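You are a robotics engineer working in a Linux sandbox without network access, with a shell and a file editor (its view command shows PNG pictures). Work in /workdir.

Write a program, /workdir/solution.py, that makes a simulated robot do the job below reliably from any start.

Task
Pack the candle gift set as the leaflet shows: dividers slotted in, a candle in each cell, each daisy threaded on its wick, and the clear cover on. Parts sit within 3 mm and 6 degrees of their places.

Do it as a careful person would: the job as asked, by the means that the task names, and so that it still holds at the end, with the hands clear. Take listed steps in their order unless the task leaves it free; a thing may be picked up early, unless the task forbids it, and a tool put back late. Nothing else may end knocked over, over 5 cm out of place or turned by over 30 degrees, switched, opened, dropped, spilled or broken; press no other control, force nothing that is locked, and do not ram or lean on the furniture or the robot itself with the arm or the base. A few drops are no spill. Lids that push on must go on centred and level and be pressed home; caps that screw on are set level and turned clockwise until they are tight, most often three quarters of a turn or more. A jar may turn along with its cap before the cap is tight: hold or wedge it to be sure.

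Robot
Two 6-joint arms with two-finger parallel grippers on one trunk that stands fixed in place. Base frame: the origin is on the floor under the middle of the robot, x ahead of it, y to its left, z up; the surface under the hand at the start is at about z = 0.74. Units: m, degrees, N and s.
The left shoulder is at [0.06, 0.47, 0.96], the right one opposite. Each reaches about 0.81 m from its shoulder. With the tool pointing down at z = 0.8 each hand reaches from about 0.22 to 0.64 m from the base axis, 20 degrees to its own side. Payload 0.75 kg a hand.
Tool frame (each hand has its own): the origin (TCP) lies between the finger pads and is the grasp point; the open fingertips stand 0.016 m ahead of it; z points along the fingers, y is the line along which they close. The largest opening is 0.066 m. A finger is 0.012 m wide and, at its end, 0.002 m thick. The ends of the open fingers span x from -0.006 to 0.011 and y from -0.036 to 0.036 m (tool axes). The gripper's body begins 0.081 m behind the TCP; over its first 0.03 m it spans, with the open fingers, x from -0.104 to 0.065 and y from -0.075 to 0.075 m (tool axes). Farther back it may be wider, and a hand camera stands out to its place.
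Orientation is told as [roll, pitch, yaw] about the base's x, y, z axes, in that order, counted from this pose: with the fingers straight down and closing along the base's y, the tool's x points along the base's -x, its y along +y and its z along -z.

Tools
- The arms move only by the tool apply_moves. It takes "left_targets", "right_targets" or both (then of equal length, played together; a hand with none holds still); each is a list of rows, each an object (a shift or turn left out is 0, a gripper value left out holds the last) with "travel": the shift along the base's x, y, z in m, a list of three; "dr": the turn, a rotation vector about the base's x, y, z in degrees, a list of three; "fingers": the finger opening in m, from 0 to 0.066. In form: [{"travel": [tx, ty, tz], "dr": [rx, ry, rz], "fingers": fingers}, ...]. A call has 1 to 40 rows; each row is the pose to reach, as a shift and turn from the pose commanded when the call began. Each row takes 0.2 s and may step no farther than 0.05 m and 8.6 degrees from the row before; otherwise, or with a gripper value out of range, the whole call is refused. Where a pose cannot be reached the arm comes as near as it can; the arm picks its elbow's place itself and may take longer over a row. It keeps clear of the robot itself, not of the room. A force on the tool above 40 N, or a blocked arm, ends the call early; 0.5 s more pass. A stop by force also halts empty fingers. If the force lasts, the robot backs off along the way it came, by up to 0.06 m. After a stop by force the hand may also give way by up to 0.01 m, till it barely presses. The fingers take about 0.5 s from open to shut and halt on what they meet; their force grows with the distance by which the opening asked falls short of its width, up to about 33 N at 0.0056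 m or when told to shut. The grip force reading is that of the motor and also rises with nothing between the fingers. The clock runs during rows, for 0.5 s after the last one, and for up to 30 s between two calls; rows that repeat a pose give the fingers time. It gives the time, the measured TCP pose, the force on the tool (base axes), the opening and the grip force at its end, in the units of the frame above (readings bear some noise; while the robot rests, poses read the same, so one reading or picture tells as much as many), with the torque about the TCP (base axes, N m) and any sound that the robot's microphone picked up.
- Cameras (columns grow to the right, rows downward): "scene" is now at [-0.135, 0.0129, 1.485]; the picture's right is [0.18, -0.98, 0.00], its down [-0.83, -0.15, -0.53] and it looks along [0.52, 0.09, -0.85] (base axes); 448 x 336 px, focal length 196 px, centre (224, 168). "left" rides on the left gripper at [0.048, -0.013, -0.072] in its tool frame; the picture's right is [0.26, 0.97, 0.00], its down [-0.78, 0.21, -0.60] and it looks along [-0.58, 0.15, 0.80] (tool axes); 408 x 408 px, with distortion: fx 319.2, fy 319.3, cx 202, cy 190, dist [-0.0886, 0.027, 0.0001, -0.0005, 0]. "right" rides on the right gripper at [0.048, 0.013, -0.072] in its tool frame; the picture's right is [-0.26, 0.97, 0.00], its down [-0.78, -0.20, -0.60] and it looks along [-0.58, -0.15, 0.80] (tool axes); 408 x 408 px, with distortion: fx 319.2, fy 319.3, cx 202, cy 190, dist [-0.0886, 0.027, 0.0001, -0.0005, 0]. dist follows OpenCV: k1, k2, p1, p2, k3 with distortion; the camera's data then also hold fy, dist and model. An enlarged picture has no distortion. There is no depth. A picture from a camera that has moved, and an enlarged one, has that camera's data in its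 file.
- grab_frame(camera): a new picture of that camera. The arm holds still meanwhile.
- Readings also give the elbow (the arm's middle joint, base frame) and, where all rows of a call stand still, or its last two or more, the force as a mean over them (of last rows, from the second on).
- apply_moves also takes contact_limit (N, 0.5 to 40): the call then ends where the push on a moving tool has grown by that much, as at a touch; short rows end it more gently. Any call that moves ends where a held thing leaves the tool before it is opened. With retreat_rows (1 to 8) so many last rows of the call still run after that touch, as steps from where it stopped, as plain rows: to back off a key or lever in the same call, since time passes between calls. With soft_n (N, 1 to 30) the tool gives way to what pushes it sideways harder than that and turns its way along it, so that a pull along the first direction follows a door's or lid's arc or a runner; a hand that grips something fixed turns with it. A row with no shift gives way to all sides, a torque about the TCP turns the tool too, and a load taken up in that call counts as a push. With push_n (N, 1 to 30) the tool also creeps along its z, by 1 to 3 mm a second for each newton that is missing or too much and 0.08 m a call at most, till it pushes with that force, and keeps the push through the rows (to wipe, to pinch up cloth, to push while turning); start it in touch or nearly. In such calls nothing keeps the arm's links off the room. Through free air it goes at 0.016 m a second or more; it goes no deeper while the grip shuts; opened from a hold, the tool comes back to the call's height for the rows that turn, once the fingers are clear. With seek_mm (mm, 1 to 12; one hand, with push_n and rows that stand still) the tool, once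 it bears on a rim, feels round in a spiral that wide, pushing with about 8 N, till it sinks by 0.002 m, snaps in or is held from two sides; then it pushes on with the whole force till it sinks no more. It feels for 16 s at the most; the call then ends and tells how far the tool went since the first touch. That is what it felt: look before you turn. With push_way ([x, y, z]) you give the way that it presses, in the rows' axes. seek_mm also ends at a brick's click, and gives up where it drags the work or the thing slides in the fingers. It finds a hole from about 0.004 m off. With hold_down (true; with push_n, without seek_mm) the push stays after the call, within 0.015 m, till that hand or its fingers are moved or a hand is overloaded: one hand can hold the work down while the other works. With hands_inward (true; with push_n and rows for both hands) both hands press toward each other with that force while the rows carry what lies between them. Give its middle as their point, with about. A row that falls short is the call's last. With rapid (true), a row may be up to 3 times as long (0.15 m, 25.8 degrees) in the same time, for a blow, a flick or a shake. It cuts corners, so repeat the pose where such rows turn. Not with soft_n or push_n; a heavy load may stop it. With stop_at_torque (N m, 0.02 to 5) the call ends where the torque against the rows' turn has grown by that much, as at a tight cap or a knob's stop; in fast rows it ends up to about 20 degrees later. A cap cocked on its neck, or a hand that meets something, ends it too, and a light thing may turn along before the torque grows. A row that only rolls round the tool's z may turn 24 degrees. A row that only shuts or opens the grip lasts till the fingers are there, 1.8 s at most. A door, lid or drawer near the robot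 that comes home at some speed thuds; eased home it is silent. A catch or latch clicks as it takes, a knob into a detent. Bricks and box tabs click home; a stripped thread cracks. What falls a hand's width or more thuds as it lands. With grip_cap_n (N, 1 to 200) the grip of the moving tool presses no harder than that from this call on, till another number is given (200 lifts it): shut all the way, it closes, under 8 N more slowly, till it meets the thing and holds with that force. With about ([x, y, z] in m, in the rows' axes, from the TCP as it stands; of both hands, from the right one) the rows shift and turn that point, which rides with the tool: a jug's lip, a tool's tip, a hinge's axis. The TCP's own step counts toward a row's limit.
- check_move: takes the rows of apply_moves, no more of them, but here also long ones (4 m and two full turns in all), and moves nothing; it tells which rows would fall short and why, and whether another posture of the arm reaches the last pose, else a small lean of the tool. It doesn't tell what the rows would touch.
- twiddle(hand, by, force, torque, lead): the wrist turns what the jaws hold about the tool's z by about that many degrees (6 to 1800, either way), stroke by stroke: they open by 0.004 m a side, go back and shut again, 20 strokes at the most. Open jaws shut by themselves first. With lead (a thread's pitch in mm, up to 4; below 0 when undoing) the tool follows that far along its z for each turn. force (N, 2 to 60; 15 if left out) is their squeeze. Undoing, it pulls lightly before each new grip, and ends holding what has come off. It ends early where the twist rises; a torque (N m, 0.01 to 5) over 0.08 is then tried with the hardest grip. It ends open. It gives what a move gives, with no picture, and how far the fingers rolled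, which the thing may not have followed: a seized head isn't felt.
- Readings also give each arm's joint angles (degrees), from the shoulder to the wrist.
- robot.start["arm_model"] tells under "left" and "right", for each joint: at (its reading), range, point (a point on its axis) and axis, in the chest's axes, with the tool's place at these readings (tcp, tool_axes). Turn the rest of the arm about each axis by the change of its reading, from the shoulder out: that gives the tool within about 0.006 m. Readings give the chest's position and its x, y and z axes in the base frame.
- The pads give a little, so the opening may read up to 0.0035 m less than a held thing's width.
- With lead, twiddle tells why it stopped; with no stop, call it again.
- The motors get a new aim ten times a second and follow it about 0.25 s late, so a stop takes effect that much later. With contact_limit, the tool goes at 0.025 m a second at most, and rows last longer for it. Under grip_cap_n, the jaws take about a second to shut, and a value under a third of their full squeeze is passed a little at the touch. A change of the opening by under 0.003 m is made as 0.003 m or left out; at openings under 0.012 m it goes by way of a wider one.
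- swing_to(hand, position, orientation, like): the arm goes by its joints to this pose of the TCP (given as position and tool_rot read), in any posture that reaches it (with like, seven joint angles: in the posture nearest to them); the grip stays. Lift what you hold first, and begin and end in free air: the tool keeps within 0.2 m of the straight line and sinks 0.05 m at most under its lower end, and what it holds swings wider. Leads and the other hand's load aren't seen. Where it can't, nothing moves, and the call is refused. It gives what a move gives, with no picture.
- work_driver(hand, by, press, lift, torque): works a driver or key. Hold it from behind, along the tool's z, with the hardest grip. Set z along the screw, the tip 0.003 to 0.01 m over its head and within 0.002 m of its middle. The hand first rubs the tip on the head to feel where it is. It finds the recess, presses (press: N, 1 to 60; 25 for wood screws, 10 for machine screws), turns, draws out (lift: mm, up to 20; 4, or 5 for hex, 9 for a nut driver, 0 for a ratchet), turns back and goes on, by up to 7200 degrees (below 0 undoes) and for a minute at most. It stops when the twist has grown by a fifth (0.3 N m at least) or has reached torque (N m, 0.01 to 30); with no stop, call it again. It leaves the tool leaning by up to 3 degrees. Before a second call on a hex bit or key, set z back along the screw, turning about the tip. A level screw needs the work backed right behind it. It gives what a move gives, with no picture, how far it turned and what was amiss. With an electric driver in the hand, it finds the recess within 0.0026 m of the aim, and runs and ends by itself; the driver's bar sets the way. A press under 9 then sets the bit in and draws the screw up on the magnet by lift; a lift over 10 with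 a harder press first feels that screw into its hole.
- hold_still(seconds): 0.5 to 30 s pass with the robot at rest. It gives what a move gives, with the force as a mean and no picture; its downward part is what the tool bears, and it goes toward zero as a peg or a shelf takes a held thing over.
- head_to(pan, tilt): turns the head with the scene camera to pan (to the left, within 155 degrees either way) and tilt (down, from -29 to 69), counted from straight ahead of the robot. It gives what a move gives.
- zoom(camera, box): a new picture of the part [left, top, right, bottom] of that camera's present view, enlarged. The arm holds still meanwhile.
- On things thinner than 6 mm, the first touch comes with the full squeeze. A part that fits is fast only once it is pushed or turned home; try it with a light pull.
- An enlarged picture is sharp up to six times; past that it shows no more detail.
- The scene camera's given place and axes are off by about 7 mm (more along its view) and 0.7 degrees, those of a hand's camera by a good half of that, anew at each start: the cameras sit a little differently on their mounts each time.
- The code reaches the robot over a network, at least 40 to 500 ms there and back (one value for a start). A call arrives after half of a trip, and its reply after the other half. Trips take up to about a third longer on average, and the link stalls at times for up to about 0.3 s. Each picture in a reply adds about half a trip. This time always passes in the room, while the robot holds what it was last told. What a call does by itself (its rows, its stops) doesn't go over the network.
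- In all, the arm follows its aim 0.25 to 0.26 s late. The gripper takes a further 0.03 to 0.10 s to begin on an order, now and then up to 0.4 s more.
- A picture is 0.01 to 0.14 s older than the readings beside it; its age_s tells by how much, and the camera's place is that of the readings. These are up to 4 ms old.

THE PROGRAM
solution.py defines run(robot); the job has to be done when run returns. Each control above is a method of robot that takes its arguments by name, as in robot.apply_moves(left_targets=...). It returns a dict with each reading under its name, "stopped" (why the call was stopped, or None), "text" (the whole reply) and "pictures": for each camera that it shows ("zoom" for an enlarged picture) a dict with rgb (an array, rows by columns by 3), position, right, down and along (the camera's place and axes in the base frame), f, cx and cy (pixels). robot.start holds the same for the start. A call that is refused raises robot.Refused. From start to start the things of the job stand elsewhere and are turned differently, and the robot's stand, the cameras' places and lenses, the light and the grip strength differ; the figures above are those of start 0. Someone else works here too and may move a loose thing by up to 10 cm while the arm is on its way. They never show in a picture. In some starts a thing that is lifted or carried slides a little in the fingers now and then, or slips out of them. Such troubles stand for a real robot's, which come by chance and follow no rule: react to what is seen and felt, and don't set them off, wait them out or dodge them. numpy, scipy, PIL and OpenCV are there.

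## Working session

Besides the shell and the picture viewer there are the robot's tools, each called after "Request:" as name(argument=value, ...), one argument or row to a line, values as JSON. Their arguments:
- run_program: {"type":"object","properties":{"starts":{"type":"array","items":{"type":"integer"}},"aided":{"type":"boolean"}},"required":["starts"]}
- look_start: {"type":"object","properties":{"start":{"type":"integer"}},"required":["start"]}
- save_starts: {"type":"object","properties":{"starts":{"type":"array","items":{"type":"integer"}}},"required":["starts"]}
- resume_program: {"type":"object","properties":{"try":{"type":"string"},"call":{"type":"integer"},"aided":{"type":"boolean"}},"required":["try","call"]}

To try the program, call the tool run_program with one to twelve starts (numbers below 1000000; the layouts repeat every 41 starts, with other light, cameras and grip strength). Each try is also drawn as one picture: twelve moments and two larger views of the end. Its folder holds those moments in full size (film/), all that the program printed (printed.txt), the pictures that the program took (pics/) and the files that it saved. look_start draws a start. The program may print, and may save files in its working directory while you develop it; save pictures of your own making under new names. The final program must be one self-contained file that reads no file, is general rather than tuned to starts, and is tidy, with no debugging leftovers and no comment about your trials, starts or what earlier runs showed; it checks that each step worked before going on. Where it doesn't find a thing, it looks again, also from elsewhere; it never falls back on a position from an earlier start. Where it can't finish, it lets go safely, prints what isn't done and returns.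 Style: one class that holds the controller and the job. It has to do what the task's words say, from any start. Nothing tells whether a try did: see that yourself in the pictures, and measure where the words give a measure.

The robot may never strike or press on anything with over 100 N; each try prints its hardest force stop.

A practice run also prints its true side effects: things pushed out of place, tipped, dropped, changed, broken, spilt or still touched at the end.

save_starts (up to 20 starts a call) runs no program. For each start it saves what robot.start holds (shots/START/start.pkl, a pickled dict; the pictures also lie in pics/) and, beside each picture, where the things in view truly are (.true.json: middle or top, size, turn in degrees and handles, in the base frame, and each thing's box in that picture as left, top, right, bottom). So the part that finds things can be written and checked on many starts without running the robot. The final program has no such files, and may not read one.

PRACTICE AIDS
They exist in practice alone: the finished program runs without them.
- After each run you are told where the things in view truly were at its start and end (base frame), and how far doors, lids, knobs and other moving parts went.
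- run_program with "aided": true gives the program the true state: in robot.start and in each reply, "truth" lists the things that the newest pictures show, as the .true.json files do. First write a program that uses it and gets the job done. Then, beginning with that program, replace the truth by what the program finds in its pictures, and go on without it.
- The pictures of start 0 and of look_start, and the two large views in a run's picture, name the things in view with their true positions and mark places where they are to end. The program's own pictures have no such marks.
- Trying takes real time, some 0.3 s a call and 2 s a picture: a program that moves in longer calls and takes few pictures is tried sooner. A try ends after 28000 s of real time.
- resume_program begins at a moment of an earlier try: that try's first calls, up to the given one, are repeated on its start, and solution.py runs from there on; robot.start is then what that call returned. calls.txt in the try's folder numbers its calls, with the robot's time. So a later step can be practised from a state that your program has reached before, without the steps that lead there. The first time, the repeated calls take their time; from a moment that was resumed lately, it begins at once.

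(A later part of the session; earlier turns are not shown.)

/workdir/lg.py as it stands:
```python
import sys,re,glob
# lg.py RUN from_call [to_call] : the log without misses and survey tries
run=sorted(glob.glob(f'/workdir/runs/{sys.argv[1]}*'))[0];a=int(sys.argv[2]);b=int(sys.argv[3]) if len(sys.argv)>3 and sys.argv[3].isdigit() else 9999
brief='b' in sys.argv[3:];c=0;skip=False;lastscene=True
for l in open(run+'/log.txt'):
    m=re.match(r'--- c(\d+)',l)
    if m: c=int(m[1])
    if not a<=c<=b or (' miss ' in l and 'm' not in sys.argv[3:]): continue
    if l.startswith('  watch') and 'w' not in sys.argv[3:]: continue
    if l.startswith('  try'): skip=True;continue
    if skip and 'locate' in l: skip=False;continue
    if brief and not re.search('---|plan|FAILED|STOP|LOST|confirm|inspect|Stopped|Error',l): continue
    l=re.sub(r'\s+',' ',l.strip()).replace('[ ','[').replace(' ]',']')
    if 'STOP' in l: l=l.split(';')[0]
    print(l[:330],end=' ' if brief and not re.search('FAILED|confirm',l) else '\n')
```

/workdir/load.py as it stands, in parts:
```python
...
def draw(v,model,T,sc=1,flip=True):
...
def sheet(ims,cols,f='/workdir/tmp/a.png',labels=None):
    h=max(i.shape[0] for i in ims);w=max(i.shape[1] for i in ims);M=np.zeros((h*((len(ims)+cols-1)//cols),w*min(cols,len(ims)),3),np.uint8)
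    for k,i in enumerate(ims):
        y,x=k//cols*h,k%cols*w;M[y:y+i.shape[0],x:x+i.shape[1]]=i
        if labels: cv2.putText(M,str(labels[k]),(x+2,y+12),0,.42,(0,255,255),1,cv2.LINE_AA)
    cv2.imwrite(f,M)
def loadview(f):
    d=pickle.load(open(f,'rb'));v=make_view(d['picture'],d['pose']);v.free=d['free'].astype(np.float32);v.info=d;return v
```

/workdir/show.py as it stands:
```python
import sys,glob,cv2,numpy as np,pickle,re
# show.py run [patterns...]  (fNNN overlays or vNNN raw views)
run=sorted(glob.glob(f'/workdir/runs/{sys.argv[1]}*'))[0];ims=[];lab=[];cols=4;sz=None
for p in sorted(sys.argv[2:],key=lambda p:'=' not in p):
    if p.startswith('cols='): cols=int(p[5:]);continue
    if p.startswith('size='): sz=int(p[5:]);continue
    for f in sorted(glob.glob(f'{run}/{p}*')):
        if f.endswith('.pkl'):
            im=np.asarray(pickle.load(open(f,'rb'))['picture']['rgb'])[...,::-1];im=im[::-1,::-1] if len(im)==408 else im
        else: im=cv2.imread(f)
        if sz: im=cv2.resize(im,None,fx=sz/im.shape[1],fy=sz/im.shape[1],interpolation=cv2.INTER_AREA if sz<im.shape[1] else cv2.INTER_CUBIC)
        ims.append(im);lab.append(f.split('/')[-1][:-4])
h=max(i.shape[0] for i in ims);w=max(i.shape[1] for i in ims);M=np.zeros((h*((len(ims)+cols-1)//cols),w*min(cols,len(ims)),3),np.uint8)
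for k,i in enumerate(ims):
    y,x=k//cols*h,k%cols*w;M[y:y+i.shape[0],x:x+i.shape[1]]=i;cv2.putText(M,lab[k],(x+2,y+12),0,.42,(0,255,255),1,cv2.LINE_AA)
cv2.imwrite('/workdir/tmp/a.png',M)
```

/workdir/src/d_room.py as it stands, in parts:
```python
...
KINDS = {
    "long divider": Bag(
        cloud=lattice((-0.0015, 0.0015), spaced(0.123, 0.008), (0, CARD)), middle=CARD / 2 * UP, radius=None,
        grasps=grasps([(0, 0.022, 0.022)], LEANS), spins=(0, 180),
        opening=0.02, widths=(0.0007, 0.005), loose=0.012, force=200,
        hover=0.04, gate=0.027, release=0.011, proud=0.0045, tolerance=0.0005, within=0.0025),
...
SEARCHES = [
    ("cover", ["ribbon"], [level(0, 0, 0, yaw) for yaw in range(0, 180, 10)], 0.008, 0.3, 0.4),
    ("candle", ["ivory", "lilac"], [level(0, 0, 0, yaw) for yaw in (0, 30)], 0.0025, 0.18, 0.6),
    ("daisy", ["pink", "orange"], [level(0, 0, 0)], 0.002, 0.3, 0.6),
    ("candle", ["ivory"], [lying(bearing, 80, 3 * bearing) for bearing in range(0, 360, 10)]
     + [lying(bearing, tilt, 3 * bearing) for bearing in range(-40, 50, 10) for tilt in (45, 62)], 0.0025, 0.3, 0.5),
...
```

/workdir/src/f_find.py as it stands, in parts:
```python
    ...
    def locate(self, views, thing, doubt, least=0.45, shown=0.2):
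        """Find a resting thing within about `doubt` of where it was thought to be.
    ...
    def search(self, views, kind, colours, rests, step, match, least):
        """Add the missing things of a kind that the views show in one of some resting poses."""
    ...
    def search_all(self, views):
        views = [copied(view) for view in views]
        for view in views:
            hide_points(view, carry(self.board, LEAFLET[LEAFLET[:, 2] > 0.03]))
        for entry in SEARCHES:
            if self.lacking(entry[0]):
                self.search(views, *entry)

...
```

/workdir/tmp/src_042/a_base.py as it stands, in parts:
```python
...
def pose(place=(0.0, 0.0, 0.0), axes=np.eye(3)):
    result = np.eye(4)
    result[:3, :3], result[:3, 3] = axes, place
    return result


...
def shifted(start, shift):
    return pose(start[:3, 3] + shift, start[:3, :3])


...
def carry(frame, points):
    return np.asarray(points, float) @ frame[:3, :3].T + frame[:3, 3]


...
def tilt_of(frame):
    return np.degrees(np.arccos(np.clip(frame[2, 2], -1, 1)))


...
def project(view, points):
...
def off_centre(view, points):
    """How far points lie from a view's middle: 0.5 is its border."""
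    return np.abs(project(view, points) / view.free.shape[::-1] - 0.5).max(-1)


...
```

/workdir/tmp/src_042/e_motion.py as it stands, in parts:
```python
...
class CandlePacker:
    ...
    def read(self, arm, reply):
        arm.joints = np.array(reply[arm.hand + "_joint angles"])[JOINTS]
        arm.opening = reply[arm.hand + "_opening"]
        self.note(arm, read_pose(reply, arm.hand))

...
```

Request:
run_program(
  starts=[14,101,43,47],
  aided=true,
)

```text
start 14: the program ran to its end; ended at 1041 s after 668 calls; force stops 0; side effects: none; picture: runs/043_start14/film.png
truly, at the start (base frame, m): long divider middle [0.406, 0.18, 0.766], turned -90.0 degrees; short divider middle [0.365, 0.335, 0.766], turned -90.0 degrees; short divider middle [0.365, 0.18, 0.766], turned -90.0 degrees; short divider middle [0.365, 0.025, 0.766], turned -90.0 degrees; ivory tulip candle middle [0.528, -0.015, 0.783], turned -77.0 degrees; ivory tulip candle middle [0.578, -0.098, 0.783], turned -90.0 degrees; ivory tulip candle middle [0.605, -0.164, 0.783], turned -118.0 degrees; pink wax daisy middle [0.301, 0.3, 0.753], turned 82.0 degrees; lilac tulip candle middle [0.394, -0.154, 0.783], turned 90.0 degrees; lilac tulip candle middle [0.426, -0.025, 0.783], turned 11.0 degrees; ivory tulip candle middle [0.484, -0.257, 0.758], turned -13.0 degrees; pink wax daisy middle [0.296, 0.142, 0.753], turned -83.0 degrees; ivory tulip candle middle [0.318, 0.208, 0.783], turned 31.0 degrees; teal wax daisy middle [0.304, 0.413, 0.753], turned -77.0 degrees; ivory tulip candle middle [0.513, -0.089, 0.783], turned -176.0 degrees; orange wax daisy middle [0.367, -0.097, 0.753], turned 6.0 degrees
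truly, at the end (base frame, m): long divider middle [0.513, 0.18, 0.771], turned -90.0 degrees; short divider middle [0.513, 0.18, 0.771], turned 0.0 degrees; short divider middle [0.514, 0.118, 0.771], turned 0.0 degrees; short divider middle [0.513, 0.242, 0.771], turned 0.0 degrees; ivory tulip candle middle [0.482, 0.087, 0.788], turned -75.0 degrees; orange wax daisy middle [0.544, 0.274, 0.807], turned 141.0 degrees; ivory tulip candle middle [0.543, 0.273, 0.788], turned 75.0 degrees; teal wax daisy middle [0.482, 0.149, 0.807], turned 21.0 degrees; ivory tulip candle middle [0.544, 0.148, 0.788], turned -17.0 degrees; pink wax daisy middle [0.482, 0.212, 0.807], turned 65.0 degrees; lilac tulip candle middle [0.483, 0.273, 0.788], turned -162.0 degrees; lilac tulip candle middle [0.545, 0.087, 0.788], turned 15.0 degrees; ivory tulip candle middle [0.482, 0.15, 0.788], turned -104.0 degrees; pink wax daisy middle [0.544, 0.149, 0.807], turned -51.0 degrees; ivory tulip candle middle [0.482, 0.212, 0.788], turned 59.0 degrees; teal wax daisy middle [0.545, 0.211, 0.807], turned -76.0 degrees
The gift set is packed.
t1041 cpu 237 tries [0, 0, 0, 0, 0, 0, 1, 2, 0, 1, 0, 1, 0, 0, 0, 0, 0, 0, 0]

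start 101: the program ran to its end; ended at 1006 s after 571 calls; force stops 0; side effects: none; picture: runs/043_start101/film.png
truly, at the start (base frame, m): long divider middle [0.406, 0.08, 0.766], turned -90.0 degrees; short divider middle [0.365, 0.235, 0.766], turned -90.0 degrees; short divider middle [0.365, 0.08, 0.766], turned -90.0 degrees; short divider middle [0.365, -0.075, 0.766], turned -90.0 degrees; ivory tulip candle middle [0.611, -0.313, 0.783], turned -14.0 degrees; orange wax daisy middle [0.397, 0.295, 0.753], turned 64.0 degrees; ivory tulip candle middle [0.651, -0.205, 0.773], turned -97.0 degrees; teal wax daisy middle [0.523, 0.305, 0.753], turned -101.0 degrees; ivory tulip candle middle [0.537, -0.285, 0.783], turned 133.0 degrees; pink wax daisy middle [0.333, -0.216, 0.753], turned 168.0 degrees; lilac tulip candle middle [0.306, -0.121, 0.783], turned 180.0 degrees; lilac tulip candle middle [0.538, -0.177, 0.783], turned 87.0 degrees; ivory tulip candle middle [0.406, -0.286, 0.783], turned 6.0 degrees; pink wax daisy middle [0.322, 0.254, 0.753], turned 142.0 degrees; ivory tulip candle middle [0.473, -0.107, 0.783], turned -136.0 degrees; teal wax daisy middle [0.301, 0.007, 0.753], turned -67.0 degrees
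truly, at the end (base frame, m): long divider middle [0.513, 0.08, 0.771], turned 90.0 degrees; short divider middle [0.513, 0.08, 0.771], turned 0.0 degrees; short divider middle [0.513, 0.018, 0.771], turned 0.0 degrees; short divider middle [0.513, 0.142, 0.771], turned 0.0 degrees; ivory tulip candle middle [0.544, 0.112, 0.788], turned 44.0 degrees; orange wax daisy middle [0.397, 0.295, 0.753], turned 64.0 degrees; ivory tulip candle middle [0.648, -0.189, 0.774], turned -98.0 degrees; teal wax daisy middle [0.523, 0.305, 0.753], turned -101.0 degrees; ivory tulip candle middle [0.482, 0.111, 0.788], turned 150.0 degrees; pink wax daisy middle [0.333, -0.216, 0.753], turned 168.0 degrees; lilac tulip candle middle [0.482, 0.174, 0.788], turned -150.0 degrees; lilac tulip candle middle [0.543, -0.012, 0.788], turned 105.0 degrees; ivory tulip candle middle [0.544, 0.173, 0.788], turned 60.0 degrees; pink wax daisy middle [0.322, 0.254, 0.753], turned 142.0 degrees; ivory tulip candle middle [0.482, -0.013, 0.788], turned -135.0 degrees; teal wax daisy middle [0.301, 0.007, 0.753], turned -67.0 degrees
Stopped: a candle could not be brought to its place
Not packed: ivory candle, orange daisy, pink daisy, teal daisy, teal dai
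t986 cpu 269 tries [0, 0, 0, 0, 0, 0, 8, 0, 1, 0, 0, 0, 0, 0, 0, 0, 0, 0, 0]

start 43: the program ran to its end; ended at 834 s after 531 calls; force stops 0; side effects: none; picture: runs/043_start43/film.png
truly, at the start (base frame, m): long divider middle [0.356, 0.23, 0.766], turned -90.0 degrees; short divider middle [0.315, 0.385, 0.766], turned -90.0 degrees; short divider middle [0.315, 0.23, 0.766], turned -90.0 degrees; short divider middle [0.315, 0.075, 0.766], turned -90.0 degrees; ivory tulip candle middle [0.528, 0.03, 0.783], turned -90.0 degrees; orange wax daisy middle [0.397, 0.407, 0.753], turned 40.0 degrees; ivory tulip candle middle [0.55, -0.083, 0.783], turned 163.0 degrees; teal wax daisy middle [0.268, 0.32, 0.753], turned -90.0 degrees; ivory tulip candle middle [0.519, -0.156, 0.783], turned 81.0 degrees; pink wax daisy middle [0.268, 0.26, 0.753], turned -90.0 degrees; lilac tulip candle middle [0.45, 0.03, 0.783], turned -90.0 degrees; lilac tulip candle middle [0.45, -0.048, 0.783], turned -90.0 degrees; ivory tulip candle middle [0.376, 0.042, 0.783], turned -103.0 degrees; pink wax daisy middle [0.268, 0.2, 0.753], turned -90.0 degrees; ivory tulip candle middle [0.327, -0.058, 0.783], turned -170.0 degrees; teal wax daisy middle [0.268, 0.14, 0.753], turned -90.0 degrees
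truly, at the end (base frame, m): long divider middle [0.463, 0.23, 0.771], turned -90.0 degrees; short divider middle [0.463, 0.23, 0.771], turned 0.0 degrees; short divider middle [0.463, 0.168, 0.771], turned 0.0 degrees; short divider middle [0.463, 0.292, 0.771], turned 0.0 degrees; ivory tulip candle middle [0.493, 0.199, 0.788], turned -90.0 degrees; orange wax daisy middle [0.494, 0.323, 0.807], turned 71.0 degrees; ivory tulip candle middle [0.494, 0.261, 0.788], turned -120.0 degrees; teal wax daisy middle [0.495, 0.261, 0.807], turned -90.0 degrees; ivory tulip candle middle [0.494, 0.323, 0.788], turned -150.0 degrees; pink wax daisy middle [0.432, 0.261, 0.807], turned -63.0 degrees; lilac tulip candle middle [0.494, 0.137, 0.788], turned -91.0 degrees; lilac tulip candle middle [0.433, 0.324, 0.788], turned -75.0 degrees; ivory tulip candle middle [0.431, 0.137, 0.788], turned -88.0 degrees; pink wax daisy middle [0.494, 0.198, 0.807], turned -75.0 degrees; ivory tulip candle middle [0.433, 0.199, 0.788], turned -148.0 degrees; teal wax daisy middle [0.433, 0.199, 0.807], turned -59.0 degrees
The gift set is packed.
t833 cpu 158 tries [0, 0, 0, 0, 0, 0, 0, 0, 0, 0, 2, 0, 0, 0, 0, 0, 0, 0, 0]

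start 47: the program ran to its end; ended at 1003 s after 557 calls; force stops 0; side effects: none; picture: runs/043_start47/film.png
truly, at the start (base frame, m): long divider middle [0.406, 0.18, 0.766], turned -90.0 degrees; short divider middle [0.365, 0.335, 0.766], turned -90.0 degrees; short divider middle [0.365, 0.18, 0.766], turned -90.0 degrees; short divider middle [0.365, 0.025, 0.766], turned -90.0 degrees; ivory tulip candle middle [0.567, -0.036, 0.783], turned 87.0 degrees; orange wax daisy middle [0.288, 0.327, 0.751], turned 93.0 degrees; ivory tulip candle middle [0.503, -0.096, 0.783], turned -165.0 degrees; teal wax daisy middle [0.411, 0.389, 0.753], turned 176.0 degrees; ivory tulip candle middle [0.638, -0.249, 0.759], turned -148.0 degrees; pink wax daisy middle [0.331, -0.041, 0.753], turned -25.0 degrees; lilac tulip candle middle [0.404, -0.195, 0.783], turned -2.0 degrees; lilac tulip candle middle [0.406, -0.111, 0.783], turned -51.0 degrees; ivory tulip candle middle [0.605, -0.109, 0.783], turned 147.0 degrees; pink wax daisy middle [0.305, 0.192, 0.753], turned -54.0 degrees; ivory tulip candle middle [0.41, -0.033, 0.783], turned -68.0 degrees; teal wax daisy middle [0.337, -0.124, 0.753], turned 131.0 degrees
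truly, at the end (base frame, m): long divider middle [0.513, 0.18, 0.771], turned -90.0 degrees; short divider middle [0.513, 0.242, 0.771], turned 0.0 degrees; short divider middle [0.513, 0.118, 0.771], turned 0.0 degrees; short divider middle [0.514, 0.18, 0.771], turned 0.0 degrees; ivory tulip candle middle [0.544, 0.149, 0.788], turned 74.0 degrees; orange wax daisy middle [0.545, 0.272, 0.807], turned 6.0 degrees; ivory tulip candle middle [0.544, 0.211, 0.788], turned -165.0 degrees; teal wax daisy middle [0.483, 0.148, 0.807], turned 57.0 degrees; ivory tulip candle middle [0.545, 0.272, 0.788], turned 15.0 degrees; pink wax daisy middle [0.482, 0.21, 0.807], turned 40.0 degrees; lilac tulip candle middle [0.483, 0.272, 0.788], turned 53.0 degrees; lilac tulip candle middle [0.546, 0.087, 0.788], turned -31.0 degrees; ivory tulip candle middle [0.483, 0.21, 0.788], turned -150.0 degrees; pink wax daisy middle [0.543, 0.149, 0.807], turned -56.0 degrees; ivory tulip candle middle [0.482, 0.148, 0.788], turned -60.0 degrees; teal wax daisy middle [0.544, 0.212, 0.807], turned 161.0 degrees
The gift set is packed.
t1001 cpu 184 tries [0, 0, 0, 0, 0, 0, 0, 0, 0, 0, 1, 0, 0, 0, 0, 0, 0, 0, 0]
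```

```bash
cd /workdir; python3 score.py 043; python3 lg.py 043_start101 0 b | cut -c1-200 | tail -16; for s in 14 43 47; do python3 lg.py 043_start$s 0 | awk '/plan /{k=$2} k=="daisy"&&/release|seated|opened|confirm|FAILED/' | sed -E 's/\[0\. 0\. -?0\.\] \[[^]]*\]//; s/ t[0-9]+ / /' | cut -c1-80 | tr '\n' ' ' | sed 's/release/\nrelease/g'; echo; done
```

```text
043_start101 ['END t986'] STOP 1 LOST 1 FAILED ['candle', 'candle', 'candle', 'candle', 'candle', 'candle', 'candle', 'candle', 'candle']
     candle 1.0 204.4! 0.0 1.0 1.4 0.0 0.0 | daisy 148.7! 133.7! 251.8! 179.3! 182.1! | div z[0, 0, 0, 0]
043_start14 ['END t1041'] STOP 0 LOST 0 FAILED ['candle', 'candle', 'candle', 'candle', 'candle']
     candle 1.0 0.6 1.3 1.5 0.3 1.3 1.3 | daisy 0.9 0.6 1.3 0.6 1.0 | div z[0, 0, 0, 0]
043_start43 ['END t833'] STOP 1 LOST 0 FAILED ['candle', 'candle']
     candle 1.0 0.0 0.0 0.0 1.4 1.0 1.0 | daisy 0.0 1.0 0.0 1.0 1.0 | div z[0, 0, 0, 0]
043_start47 ['END t1001'] STOP 0 LOST 0 FAILED ['candle']
     candle 0.2 0.2 1.3 1.2 1.8 1.3 1.0 | daisy 1.3 1.3 1.0 1.2 1.0 | div z[0, 0, 0, 0]
FAILED candle ivory 0
--- c245 t432 plan candle ivory left direct [29. -30. 5.] 0 confirm 0.8 [-0.6 -0.5 0.5 -0. 0. -0.]
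--- c260 t467 plan candle ivory right relay [24. -365. -0.] 0 --- c275 t496 plan candle ivory left direct [-194. -17. 1.] 2 confirm 2.1 [0.7 2. 1. -0.1 -0. 0.]
FAILED candle ivory 0
--- c305 t532 plan candle ivory left direct [29. 32. 6.] 0 confirm 0.3 [0.2 0.2 0.7 0. -0. 0.]
--- c320 t572 plan candle ivory right relay [-107. -366. -0.] 0 --- c335 t600 plan candle ivory left direct [-196. -17. 0.] 1 confirm 0.8 [-0. 0.8 1.6 -0.1 0. 0.]
--- c350 t628 plan candle lilac left direct [-207. -201. -1.] 0 confirm 0.6 [-0.1 0.6 0.2 -0. -0.1 0.]
--- c363 t653 plan candle ivory right relay [98. -393. -0.] 0 --- c377 t682 plan candle ivory left direct [-196. -16. 1.] 1 confirm 3.0 [0.2 3. 0.7 -0. -0. 0.]
FAILED candle ivory 1
--- c411 t726 plan candle ivory left direct [28. -30. 6.] 0 confirm 1.3 [1.3 0.3 0.6 0. -0. 0.]
--- c426 t765 plan candle ivory right relay [107. -283. 4.] 53 STOP call 433 stopped in row 4 (right hand): the held thing left the tool c434 t782 right LOST [0. 0. 0.] [-0. -0. -0.] lean 35 open 0.0 
--- c456 t787 plan candle ivory right relay [125. -252. 6.] 84 FAILED candle ivory 3
--- c481 t832 plan candle ivory right relay [124. -252. 1.] 60 FAILED candle ivory 4
--- c506 t877 plan candle ivory right relay [126. -253. 0.] 56 FAILED candle ivory 5
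--- c531 t912 plan candle ivory right relay [128. -251. 0.] 55 FAILED candle ivory 6
--- c548 t946 plan candle ivory right relay [113. -263. 10.] 74 FAILED candle ivory 7

release 0.005 seated [-0.3 0.4 5.3 0.1 -0.1 -0.] c518 left opened  lean 21 open 30.0 0.1 [0.3, -0.4, 2.3] confirm 0.9 [-1.5 0.9 1.3 -0. 0.1 0.] 
release 0.0095 seated [-0. -0.3 13.1 0.2 0.2 -0.] 
release 0.003 seated [-0.3 -0.9 4.6 -0.1 -0.3 -0.] c543 left opened  lean 9 open 30.0 0.5 [-2.9, 2.7, 6.8] confirm 0.7 [-0.4 0.5 0.9 -0.1 -0. 0.] 
release 0.0095 seated [0.7 0.1 10.5 -0. 1.3 0.] c564 left opened  lean 1 open 30.2 0.0 [0.3, -0.3, 1.2] confirm 0.6 [-0.8 0.3 0.8 0. -0. -0.] 
release 0.001 seated [-0.2 0.2 0.9 0.4 1. 0.] c580 left opened  lean 1 open 28.3 0.1 [0.8, -0.6, 4.5] c583 left opened  lean 1 open 30.2 0.1 [1.9, -1.1, -3.3] confirm 0.3 [-0.6 0.1 1.5 0. -0.1 0.] 
release 0.0095 seated [0.7 0.4 10.6 0.6 0.8 0.] c599 left opened  lean 1 open 30.0 0.1 [-1.3, 1.0, 1.8] confirm 0.2 [-1.1 0.8 0.7 0. -0. -0.] 
release 0.005 seated [-0.2 0.4 4.5 0.2 0.3 0.] c618 left opened  lean 1 open 30.0 0.0 [-4.8, 1.3, 1.6] confirm 0.3 [-1.5 0.5 1.2 0. -0. -0.] 

release 0.005 seated [-0.3 0.4 5.4 -0.1 -0. -0.] c401 left opened  lean 8 open 30.0 0.0 [0.0, 0.4, 4.9] confirm 0.6 [-0.5 0.4 0.1 -0. -0. 0.] 
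release 0.0095 seated [-1.9 1.8 7.4 0.6 0.4 -0.] c417 left opened  lean 1 open 30.3 0.1 [-4.7, 2.6, 0.3] confirm 0.5 [-0.7 -0.2 1. -0. -0.1 0.] 
release 0.003 seated [-0.1 0.2 3.7 0.3 0. 0.] c433 left opened  lean 10 open 28.8 0.0 [0.2, 0.0, 2.7] c437 left opened  lean 10 open 30.6 0.1 [0.6, -0.1, -3.3] confirm 0.8 [0.4 -0.5 1.8 -0. -0.1 0.] 
release 0.0095 seated [-0.3 0.3 10.1 0.7 0.9 -0.] c451 left opened  lean 1 open 29.7 0.0 [1.7, -0.5, 2.1] confirm 0.7 [0.1 0.3 1.4 -0. -0. -0.] 
release 0.001 seated [-0.3 -0.5 0.7 -0. -0.1 0.] c466 left opened  lean 10 open 28.5 0.0 [0.2, -0.3, 5.3] c469 left opened  lean 10 open 29.4 0.0 [-0.6, -0.5, -4.7] confirm 0.2 [-0.3 0.7 1.2 -0. -0.1 0.] 
release 0.0095 seated [0.2 -0.4 9.6 0.2 0.2 -0.] c484 left opened  lean 0 open 30.0 0.1 [1.5, -0.4, 1.5] confirm 0.6 [-0.2 -0.3 0.9 -0. -0. 0.] 

release 0.005 seated [0.1 -0.2 4.1 0.7 0.9 -0.] c396 left opened  lean 9 open 30.0 0.0 [-1.7, 1.0, 2.4] confirm 1.0 [1.3 1. 1.4 0. -0. -0.] 
release 0.0095 seated [-0.7 -0.3 10.5 0.7 0.6 -0.] c410 left opened  lean 9 open 30.0 0.0 [0.8, -0.6, 1.4] confirm 0.5 [-1.9 0.4 1.3 -0. -0.1 -0.] 
release 0.003 seated [-0. 0.7 4.9 -1. 0.3 -0.] c425 left opened  lean 1 open 30.0 0.1 [0.8, -1.3, 1.7] confirm 0.7 [0.6 0.4 1. 0. -0. -0.] 
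release 0.0095 seated [0.9 -0.5 9.4 -0.3 -0.2 0.] c440 left opened  lean 21 open 30.0 0.1 [0.2, -0.1, 2.1] confirm 0.7 [0.1 1.3 0.6 0.1 -0. 0.] 
release 0.001 seated [-0. -0.9 1.1 1. 0.1 -0.] c460 left opened  lean 0 open 29.2 0.1 [3.5, -1.3, 4.0] confirm 0.7 [1.1 2.8 1.1 -0. -0. 0.] 
release 0.0095 seated [-0.1 0.1 8.8 -0.3 0.6 -0.] c504 left opened  lean 31 open 30.0 0.0 [2.3, -1.7, 2.6] confirm 0.4 [0.5 0.7 2.1 0. 0. -0.] 
```

```bash
cd /workdir; python3 lg.py 043_start101 426 | cut -c1-220 | grep -v "survey cpu" | head -70
```

```text
--- c426 t765
plan candle ivory right relay [107. -283. 4.] 53
v188 locate 0.72 116 [8.36 -0.6 -6.66] [0.05 -7.07 0.83]
c431 t777 right at grasp [-0.85 -1.01 -1.37] [-0.11 0.51 0.1] lean 35 open 59.9 0.0 [-8.2, -2.5, 1.7]
c432 t779 right gripped [0.11 -0.23 -1.11] [0.17 0.33 0.06] lean 35 open 41.9 30.3 [-4.7, -1.5, 3.5]
STOP call 433 stopped in row 4 (right hand): the held thing left the tool
c434 t782 right lifted [-0.71 -0.06 -2.51] [0.23 0.51 0.08] lean 35 open 0.0 14.4 [-4.5, -1.6, -0.4]
c434 t782 right LOST [0. 0. 0.] [-0. -0. -0.] lean 35 open 0.0 14.4 [-4.5, -1.6, -0.4]
FAILED candle ivory 2
v189 tray 0.87 798 [0.57 -0.4 -0.21] [0.01 -0. 0.07]
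surveyed t787 da.te(-212, -73) da.or(-195, -150) da.pi(-191, 174) da.pi(-180, -296) da.or(-115, 216) co.ri(-77, 349) da.te(11, 226) ca.iv(125, -252)T83 lack 0 0 0
--- c456 t787
plan candle ivory right relay [125. -252. 6.] 84
v209 locate 0.35 34 [-9.5 5.31 -11.1] [-3.54 11.18 7.64]
v210 locate 0.39 52 [12.87 17.99 11.27] [4.3 -5.45 -9.78]
FAILED candle ivory 3
v211 tray 0.86 788 [-0.03 -0.02 -0.19] [0.02 0.01 0.01]
surveyed t832 da.te(-212, -73) da.or(-194, -150) da.pi(-191, 174) da.pi(-180, -296) da.or(-115, 216) co.ri(-77, 349) da.te(11, 226) ca.iv(124, -252)T60 lack 0 0 0
--- c481 t832
plan candle ivory right relay [124. -252. 1.] 60
v231 locate 0.34 45 [-11.26 1.5 -5.3] [-16.05 15.34 15.47]
v232 locate 0.18 35 [51.88 44.77 4.52] [-0.38 -7.33 -42.81]
FAILED candle ivory 4
v233 tray 0.86 793 [0. 0. -0.19] [0.01 0.01 -0.]
surveyed t877 da.te(-212, -73) da.or(-194, -150) da.pi(-191, 174) da.pi(-180, -297) da.or(-115, 216) co.ri(-77, 349) da.te(11, 226) ca.iv(126, -253)T56 lack 0 0 0
--- c506 t877
plan candle ivory right relay [126. -253. 0.] 56
v253 locate 0.28 67 [-4.13 13.23 11.65] [-2.85 11.57 -12.68]
v254 locate 0.14 27 [29.29 32.34 13.79] [8.62 8.26 -37.33]
FAILED candle ivory 5
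v255 tray 0.86 788 [-0.01 0. -0.18] [0.02 0.01 0.]
surveyed t912 da.te(-211, -73) da.or(-194, -150) da.pi(-191, 174) da.pi(-180, -297) da.or(-115, 216) co.ri(-77, 349) da.te(11, 226) ca.iv(128, -251)T55 lack 0 0 0
--- c531 t912
plan candle ivory right relay [128. -251. 0.] 55
v275 locate 0.29 84 [12.1 6.76 -4.33] [14.04 -12.09 6.11]
v276 locate 0.19 39 [23.23 26.12 -5.31] [-6.7 15.46 -43.45]
FAILED candle ivory 6
v277 tray 0.86 787 [0.01 0. -0.19] [0.02 0.01 -0.]
surveyed t946 da.te(-211, -73) da.or(-194, -150) da.pi(-191, 174) da.pi(-180, -297) da.or(-115, 216) co.ri(-77, 349) da.te(11, 226) ca.iv(113, -263)T73 lack 0 0 0
--- c548 t946
plan candle ivory right relay [113. -263. 10.] 74
v289 locate 0.57 60 [3.65 -1.95 -7.88] [-7.3 -9.58 -0.46]
v290 locate 0.42 40 [-9.89 -7.47 7.73] [6.77 7.97 15.24]
v291 locate 0.32 42 [5.31 -30.12 6.63] [18.94 -7.2 37.49]
FAILED candle ivory 7
v292 tray 0.86 789 [-0.01 0. -0.18] [0.02 0.01 -0.]
surveyed t986 da.te(-211, -73) da.or(-194, -150) da.pi(-191, 175) da.pi(-179, -297) da.or(-115, 216) co.ri(-77, 349) da.te(11, 226) ca.iv(118, -262)T80 lack 0 0 0
END t986
```

```bash
cd /workdir; python3 show.py 043_start101 'f*_v188_*' 'f*_v209_*' 'f*_v210_*' 'f*_v231_*' 'f*_v253_*' 'f*_v289_*' v190 v191 v192 cols=3 size=408; python3 - <<'E'
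import pickle,glob
for n in (188,209,289):
    d=pickle.load(open(glob.glob(f'/workdir/runs/043_start101/v{n}_*.pkl')[0],'rb'))
    print(n,d['board'][:3,3],[t for t in d['truth'] if 'candle' in t['name'] and t['tilt']>10])
E
grep -n "433\|434" runs/043_start101/calls.txt | cut -c1-300 | head -4
```

```text
188 [0.520764   0.08748405 0.749     ] [{'name': 'ivory tulip candle', 'centre': [0.651, -0.205, 0.773], 'size': [0.044, 0.043, 0.069], 'yaw': -97.0, 'tilt': 46, 'foot_top_z': [0.731, 0.815]}]
209 [0.520764   0.08748405 0.749     ] []
289 [0.520764   0.08748405 0.749     ] []
235:235 433.2 s zoom
236:236 433.6 s zoom
237:237 434.0 s zoom
433:433 781.3 s apply_moves
```

View /workdir/tmp/a.png

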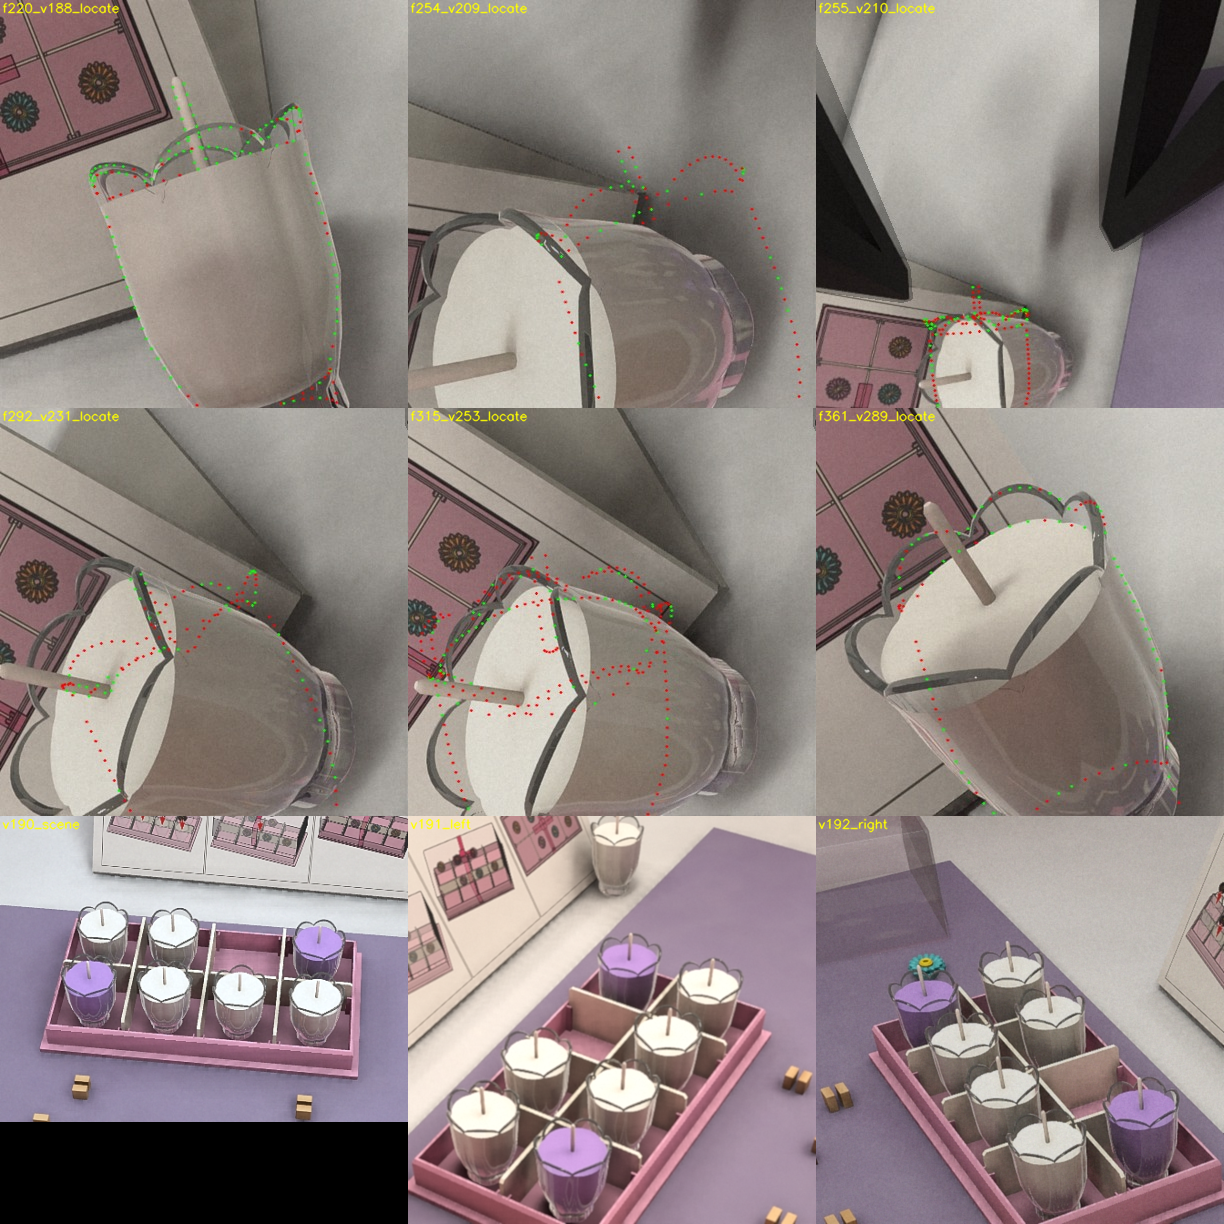

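```bash
cd /workdir; ls runs/043_start101/v19[3-9]* runs/043_start101/v20[0-8]* | xargs -n1 basename | tr '\n' ' '; cat > an38.py <<'E'
exec(open('load.py').read())
run='runs/043_start101'
class P(CandlePacker):
    def __init__(s,f): s.__dict__.update(pickle.load(open(f,'rb')))
    def trace(s,what,*a):
        if what=='try': print('  try',*a,end=' ')
        if what=='locate': print('%.2f'%a[3].share,a[3].count,grid_of(s.board,a[3].pose[:3,3]),round(tilt_of(a[3].pose)));s.ims.append(draw(a[0],a[1],a[3].pose))
def grid_of(board,p): return (carry(inv(board),p)*1e3).round()
if __name__=='__main__':
    s=P(run+'/state0456.pk');s.ims=[];s.things=[t for t in s.things if tilt_of(t.pose)<30]
    views=[loadview(glob.glob(f'{run}/v{n}_*')[0]) for n in range(193,201)]
    print([v.rgb.shape for v in views])
    s.search_all(views)
    s.things=[t for t in s.things if tilt_of(t.pose)<30];print('no mask')
    s.search(views,*SEARCHES[1])
    t=Bag(kind='candle',colour='ivory',pose=shifted(s.board,(.135,-.269,-.009)))
    for v in views:
        if off_centre(v,t.pose[:3,3])<.5: s.locate([v],Bag(**vars(t)),.003)
    sheet([cv2.resize(i,None,fx=1.5,fy=1.5) for i in s.ims[-4:]],2)
E
python3 an38.py
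```

```text
v193_scene.pkl v194_scene.pkl v195_scene.pkl v196_scene.pkl v197_scene.pkl v198_scene.pkl v199_scene.pkl v200_scene.pkl v201_left.pkl v202_left.pkl v203_left.pkl v204_left.pkl v205_left.pkl v206_left.pkl v207_left.pkl v208_left.pkl [(336, 448, 3), (336, 448, 3), (336, 448, 3), (336, 448, 3), (336, 448, 3), (336, 448, 3), (336, 448, 3), (336, 448, 3)]
  try candle 0.19 [-62.  82.   0.] 0.0 0.32 18 [-61.  84.   0.] 2
  try candle 0.18 [-62. 100.   0.] 0.0 0.37 19 [-60.  98.   0.] 5
  try candle 0.18 [-62.  22.   0.] 0.0 0.31 15 [-58.  22.   1.] 3
  try candle 0.36 [ 145. -273.   -9.] 62.0 0.48 46 [ 117. -262.    5.] 66
  try candle 0.31 [ 138. -268.   -9.] 45.0 0.56 61 [ 117. -263.   -2.] 42
no mask
  try candle 0.31 [ 135. -270.   -9.] 0.0 0.93 181 [ 135. -269.   -9.] 0
0.94 145 [ 136. -269.   -9.] 0
0.94 182 [ 136. -269.   -9.] 0
```

View /workdir/tmp/a.png

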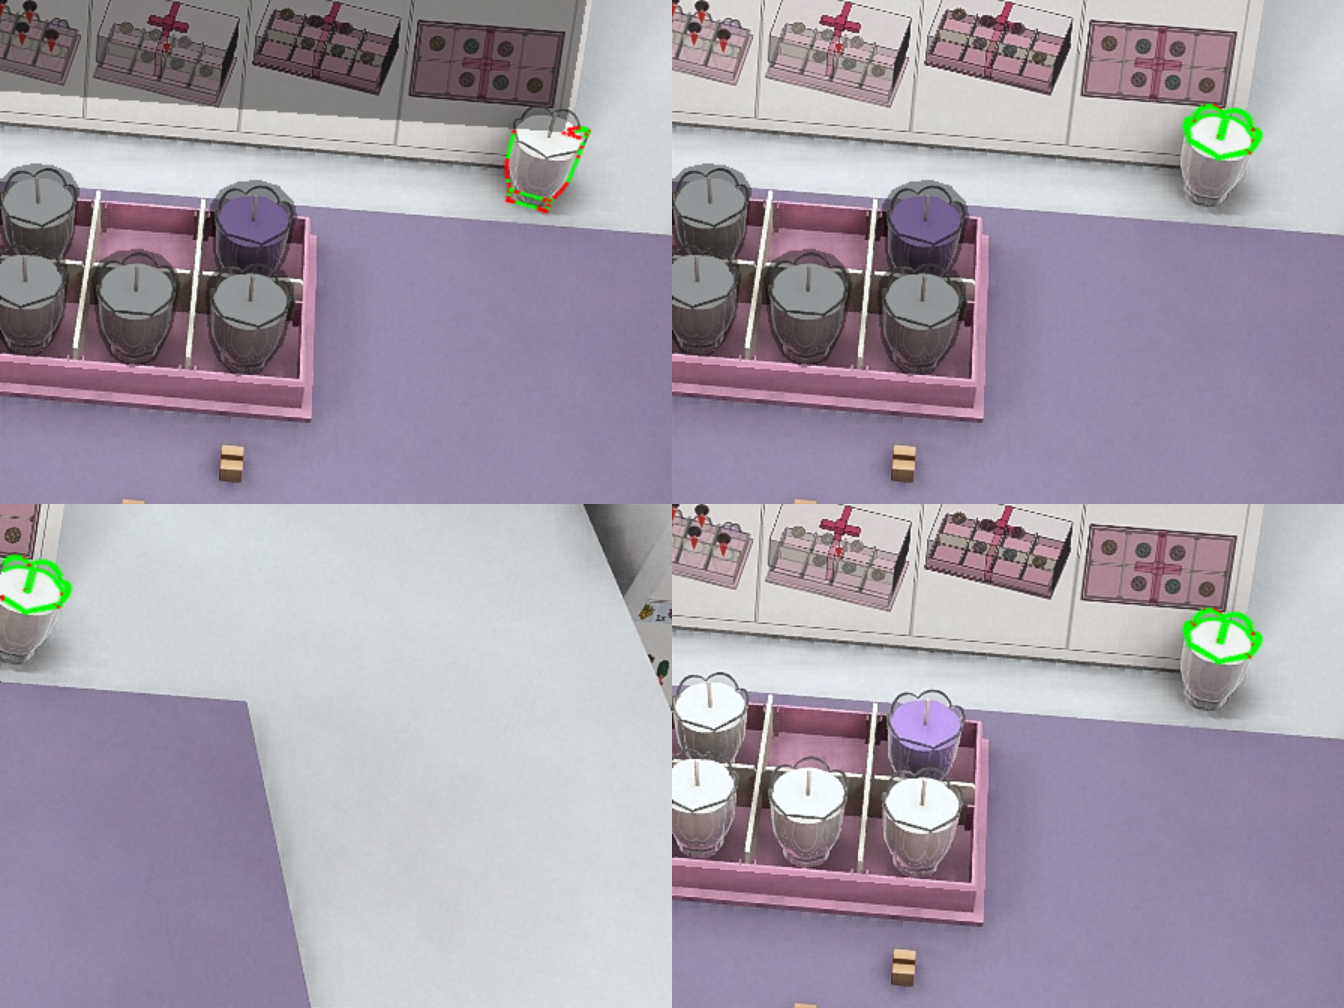

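```bash
cd /workdir; cat > an39.py <<'E'
exec(open('an38.py').read().split("if __name__")[0])
class Q(P):
    def lacking(s,*a): return 1
    def trace(s,what,*a):
        if what=='locate':
            f=a[3];n=len(a[1](a[0],f.pose)[0]);s.out.append((f.share,f.count/max(n,1),grid_of(s.board,carry(f.pose,KINDS[a[4]].middle)),round(tilt_of(f.pose)),draw(a[0],a[1],f.pose),project(a[0],f.pose[:3,3])))
ims=[];labs=[]
runs=sorted(glob.glob('runs/04[02]_*'))
for run in runs[int(sys.argv[1])::2]:
    st=sorted(glob.glob(run+'/state*.pk'))[0];s=Q(st);c=s.call
    views=[v for v in map(loadview,sorted(glob.glob(run+'/v0[0-4]*_scene.pkl'))) if v.info['call']<=c][-8:]
    known=list(s.things);o=[]
    for e in SEARCHES:
        s.out=[];s.things=list(known);s.search(views,*e)
        far=[x for x in s.out if x[2][0]>105 and abs(x[2][1])<300]
        if far:
            b=max(far,key=lambda x:min(x[0],x[1]/.75));o.append('%s n%d %.2f/%.2f%s%s'%(e[0],len(far),b[0],b[1],b[2][:2],' TAKEN' if min(b[0],b[1]/.75)>e[5] else ''))
    print(run[5:],len(known),' | '.join(o),flush=True)
E
(python3 an39.py 0 > tmp/o0.txt &  python3 an39.py 1 > tmp/o1.txt; wait); cat tmp/o0.txt tmp/o1.txt
```

```text
040_start0 19 cover n3 0.36/0.36[ 135. -136.] | candle n6 0.44/0.44[151. -40.]
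040_start12 19 cover n3 0.35/0.35[130. -49.] | candle n13 0.45/0.45[145. 134.] | candle n2 0.35/0.34[150.  94.]
040_start14 19 cover n3 0.27/0.28[132.  77.] | candle n1 0.19/0.19[148.  31.] | candle n5 0.41/0.33[ 144. -132.]
040_start17 18 cover n4 0.37/0.37[123. -71.] | candle n13 0.51/0.51[149. 107.] | candle n3 0.48/0.48[149. -90.]
040_start2 19 cover n1 0.26/0.25[132.  55.]
040_start6 19 cover n1 0.28/0.28[143.  27.]
042_start14 19 cover n5 0.34/0.34[135. -13.] | candle n2 0.29/0.29[151.  49.] | candle n5 0.47/0.47[ 144. -133.]
042_start4 19 cover n2 0.34/0.34[ 123. -118.] | candle n12 0.43/0.43[135.  63.] | daisy n3 0.59/0.69[113. 131.] | candle n8 0.51/0.51[149. -36.] TAKEN
042_start44 19 cover n4 0.42/0.42[142. -26.] TAKEN | candle n1 0.31/0.31[151.  34.]
042_start48 19 cover n2 0.23/0.23[ 122. -130.] | candle n15 0.37/0.37[138. 138.] | candle n8 0.50/0.50[153.  41.]
042_start51 19 cover n4 0.27/0.27[ 127. -105.]
042_start60 19 cover n3 0.40/0.40[ 146. -125.]
040_start11 19 cover n1 0.30/0.30[114.  39.] | candle n11 0.48/0.49[148. 164.]
040_start13 19 cover n4 0.29/0.30[ 138. -135.] | candle n5 0.39/0.39[145.  34.] | candle n1 0.38/0.38[ 150. -136.]
040_start16 19 cover n2 0.29/0.28[137.  13.]
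040_start18 19 cover n5 0.37/0.37[ 140. -113.] | candle n1 0.37/0.37[147. -32.] | daisy n3 0.52/0.52[136. 103.]
040_start4 19 cover n4 0.37/0.36[ 129. -117.] | candle n11 0.43/0.43[132.  43.] | daisy n3 0.53/0.91[112. 136.] | candle n9 0.51/0.51[161. -88.] TAKEN
040_start9 19 cover n1 0.26/0.26[124.  24.]
042_start17 18 cover n4 0.34/0.35[132. -80.] | candle n14 0.47/0.48[149. 107.] | candle n3 0.51/0.51[149. -90.] TAKEN
042_start42 19 cover n3 0.34/0.34[ 140. -100.] | candle n4 0.39/0.39[152. 121.] | candle n4 0.43/0.43[153.  73.]
042_start46 19 cover n2 0.36/0.37[120. -75.] | candle n14 0.42/0.42[145.  49.] | daisy n4 0.45/0.45[110. 138.] | candle n5 0.52/0.51[154. -40.] TAKEN
042_start49 19 cover n2 0.33/0.34[ 155. -106.]
042_start56 19 cover n3 0.32/0.31[146. -66.] | candle n10 0.41/0.41[152. 156.] | candle n2 0.35/0.35[138. 171.]
042_start9 19 cover n1 0.25/0.27[125.  23.]
```

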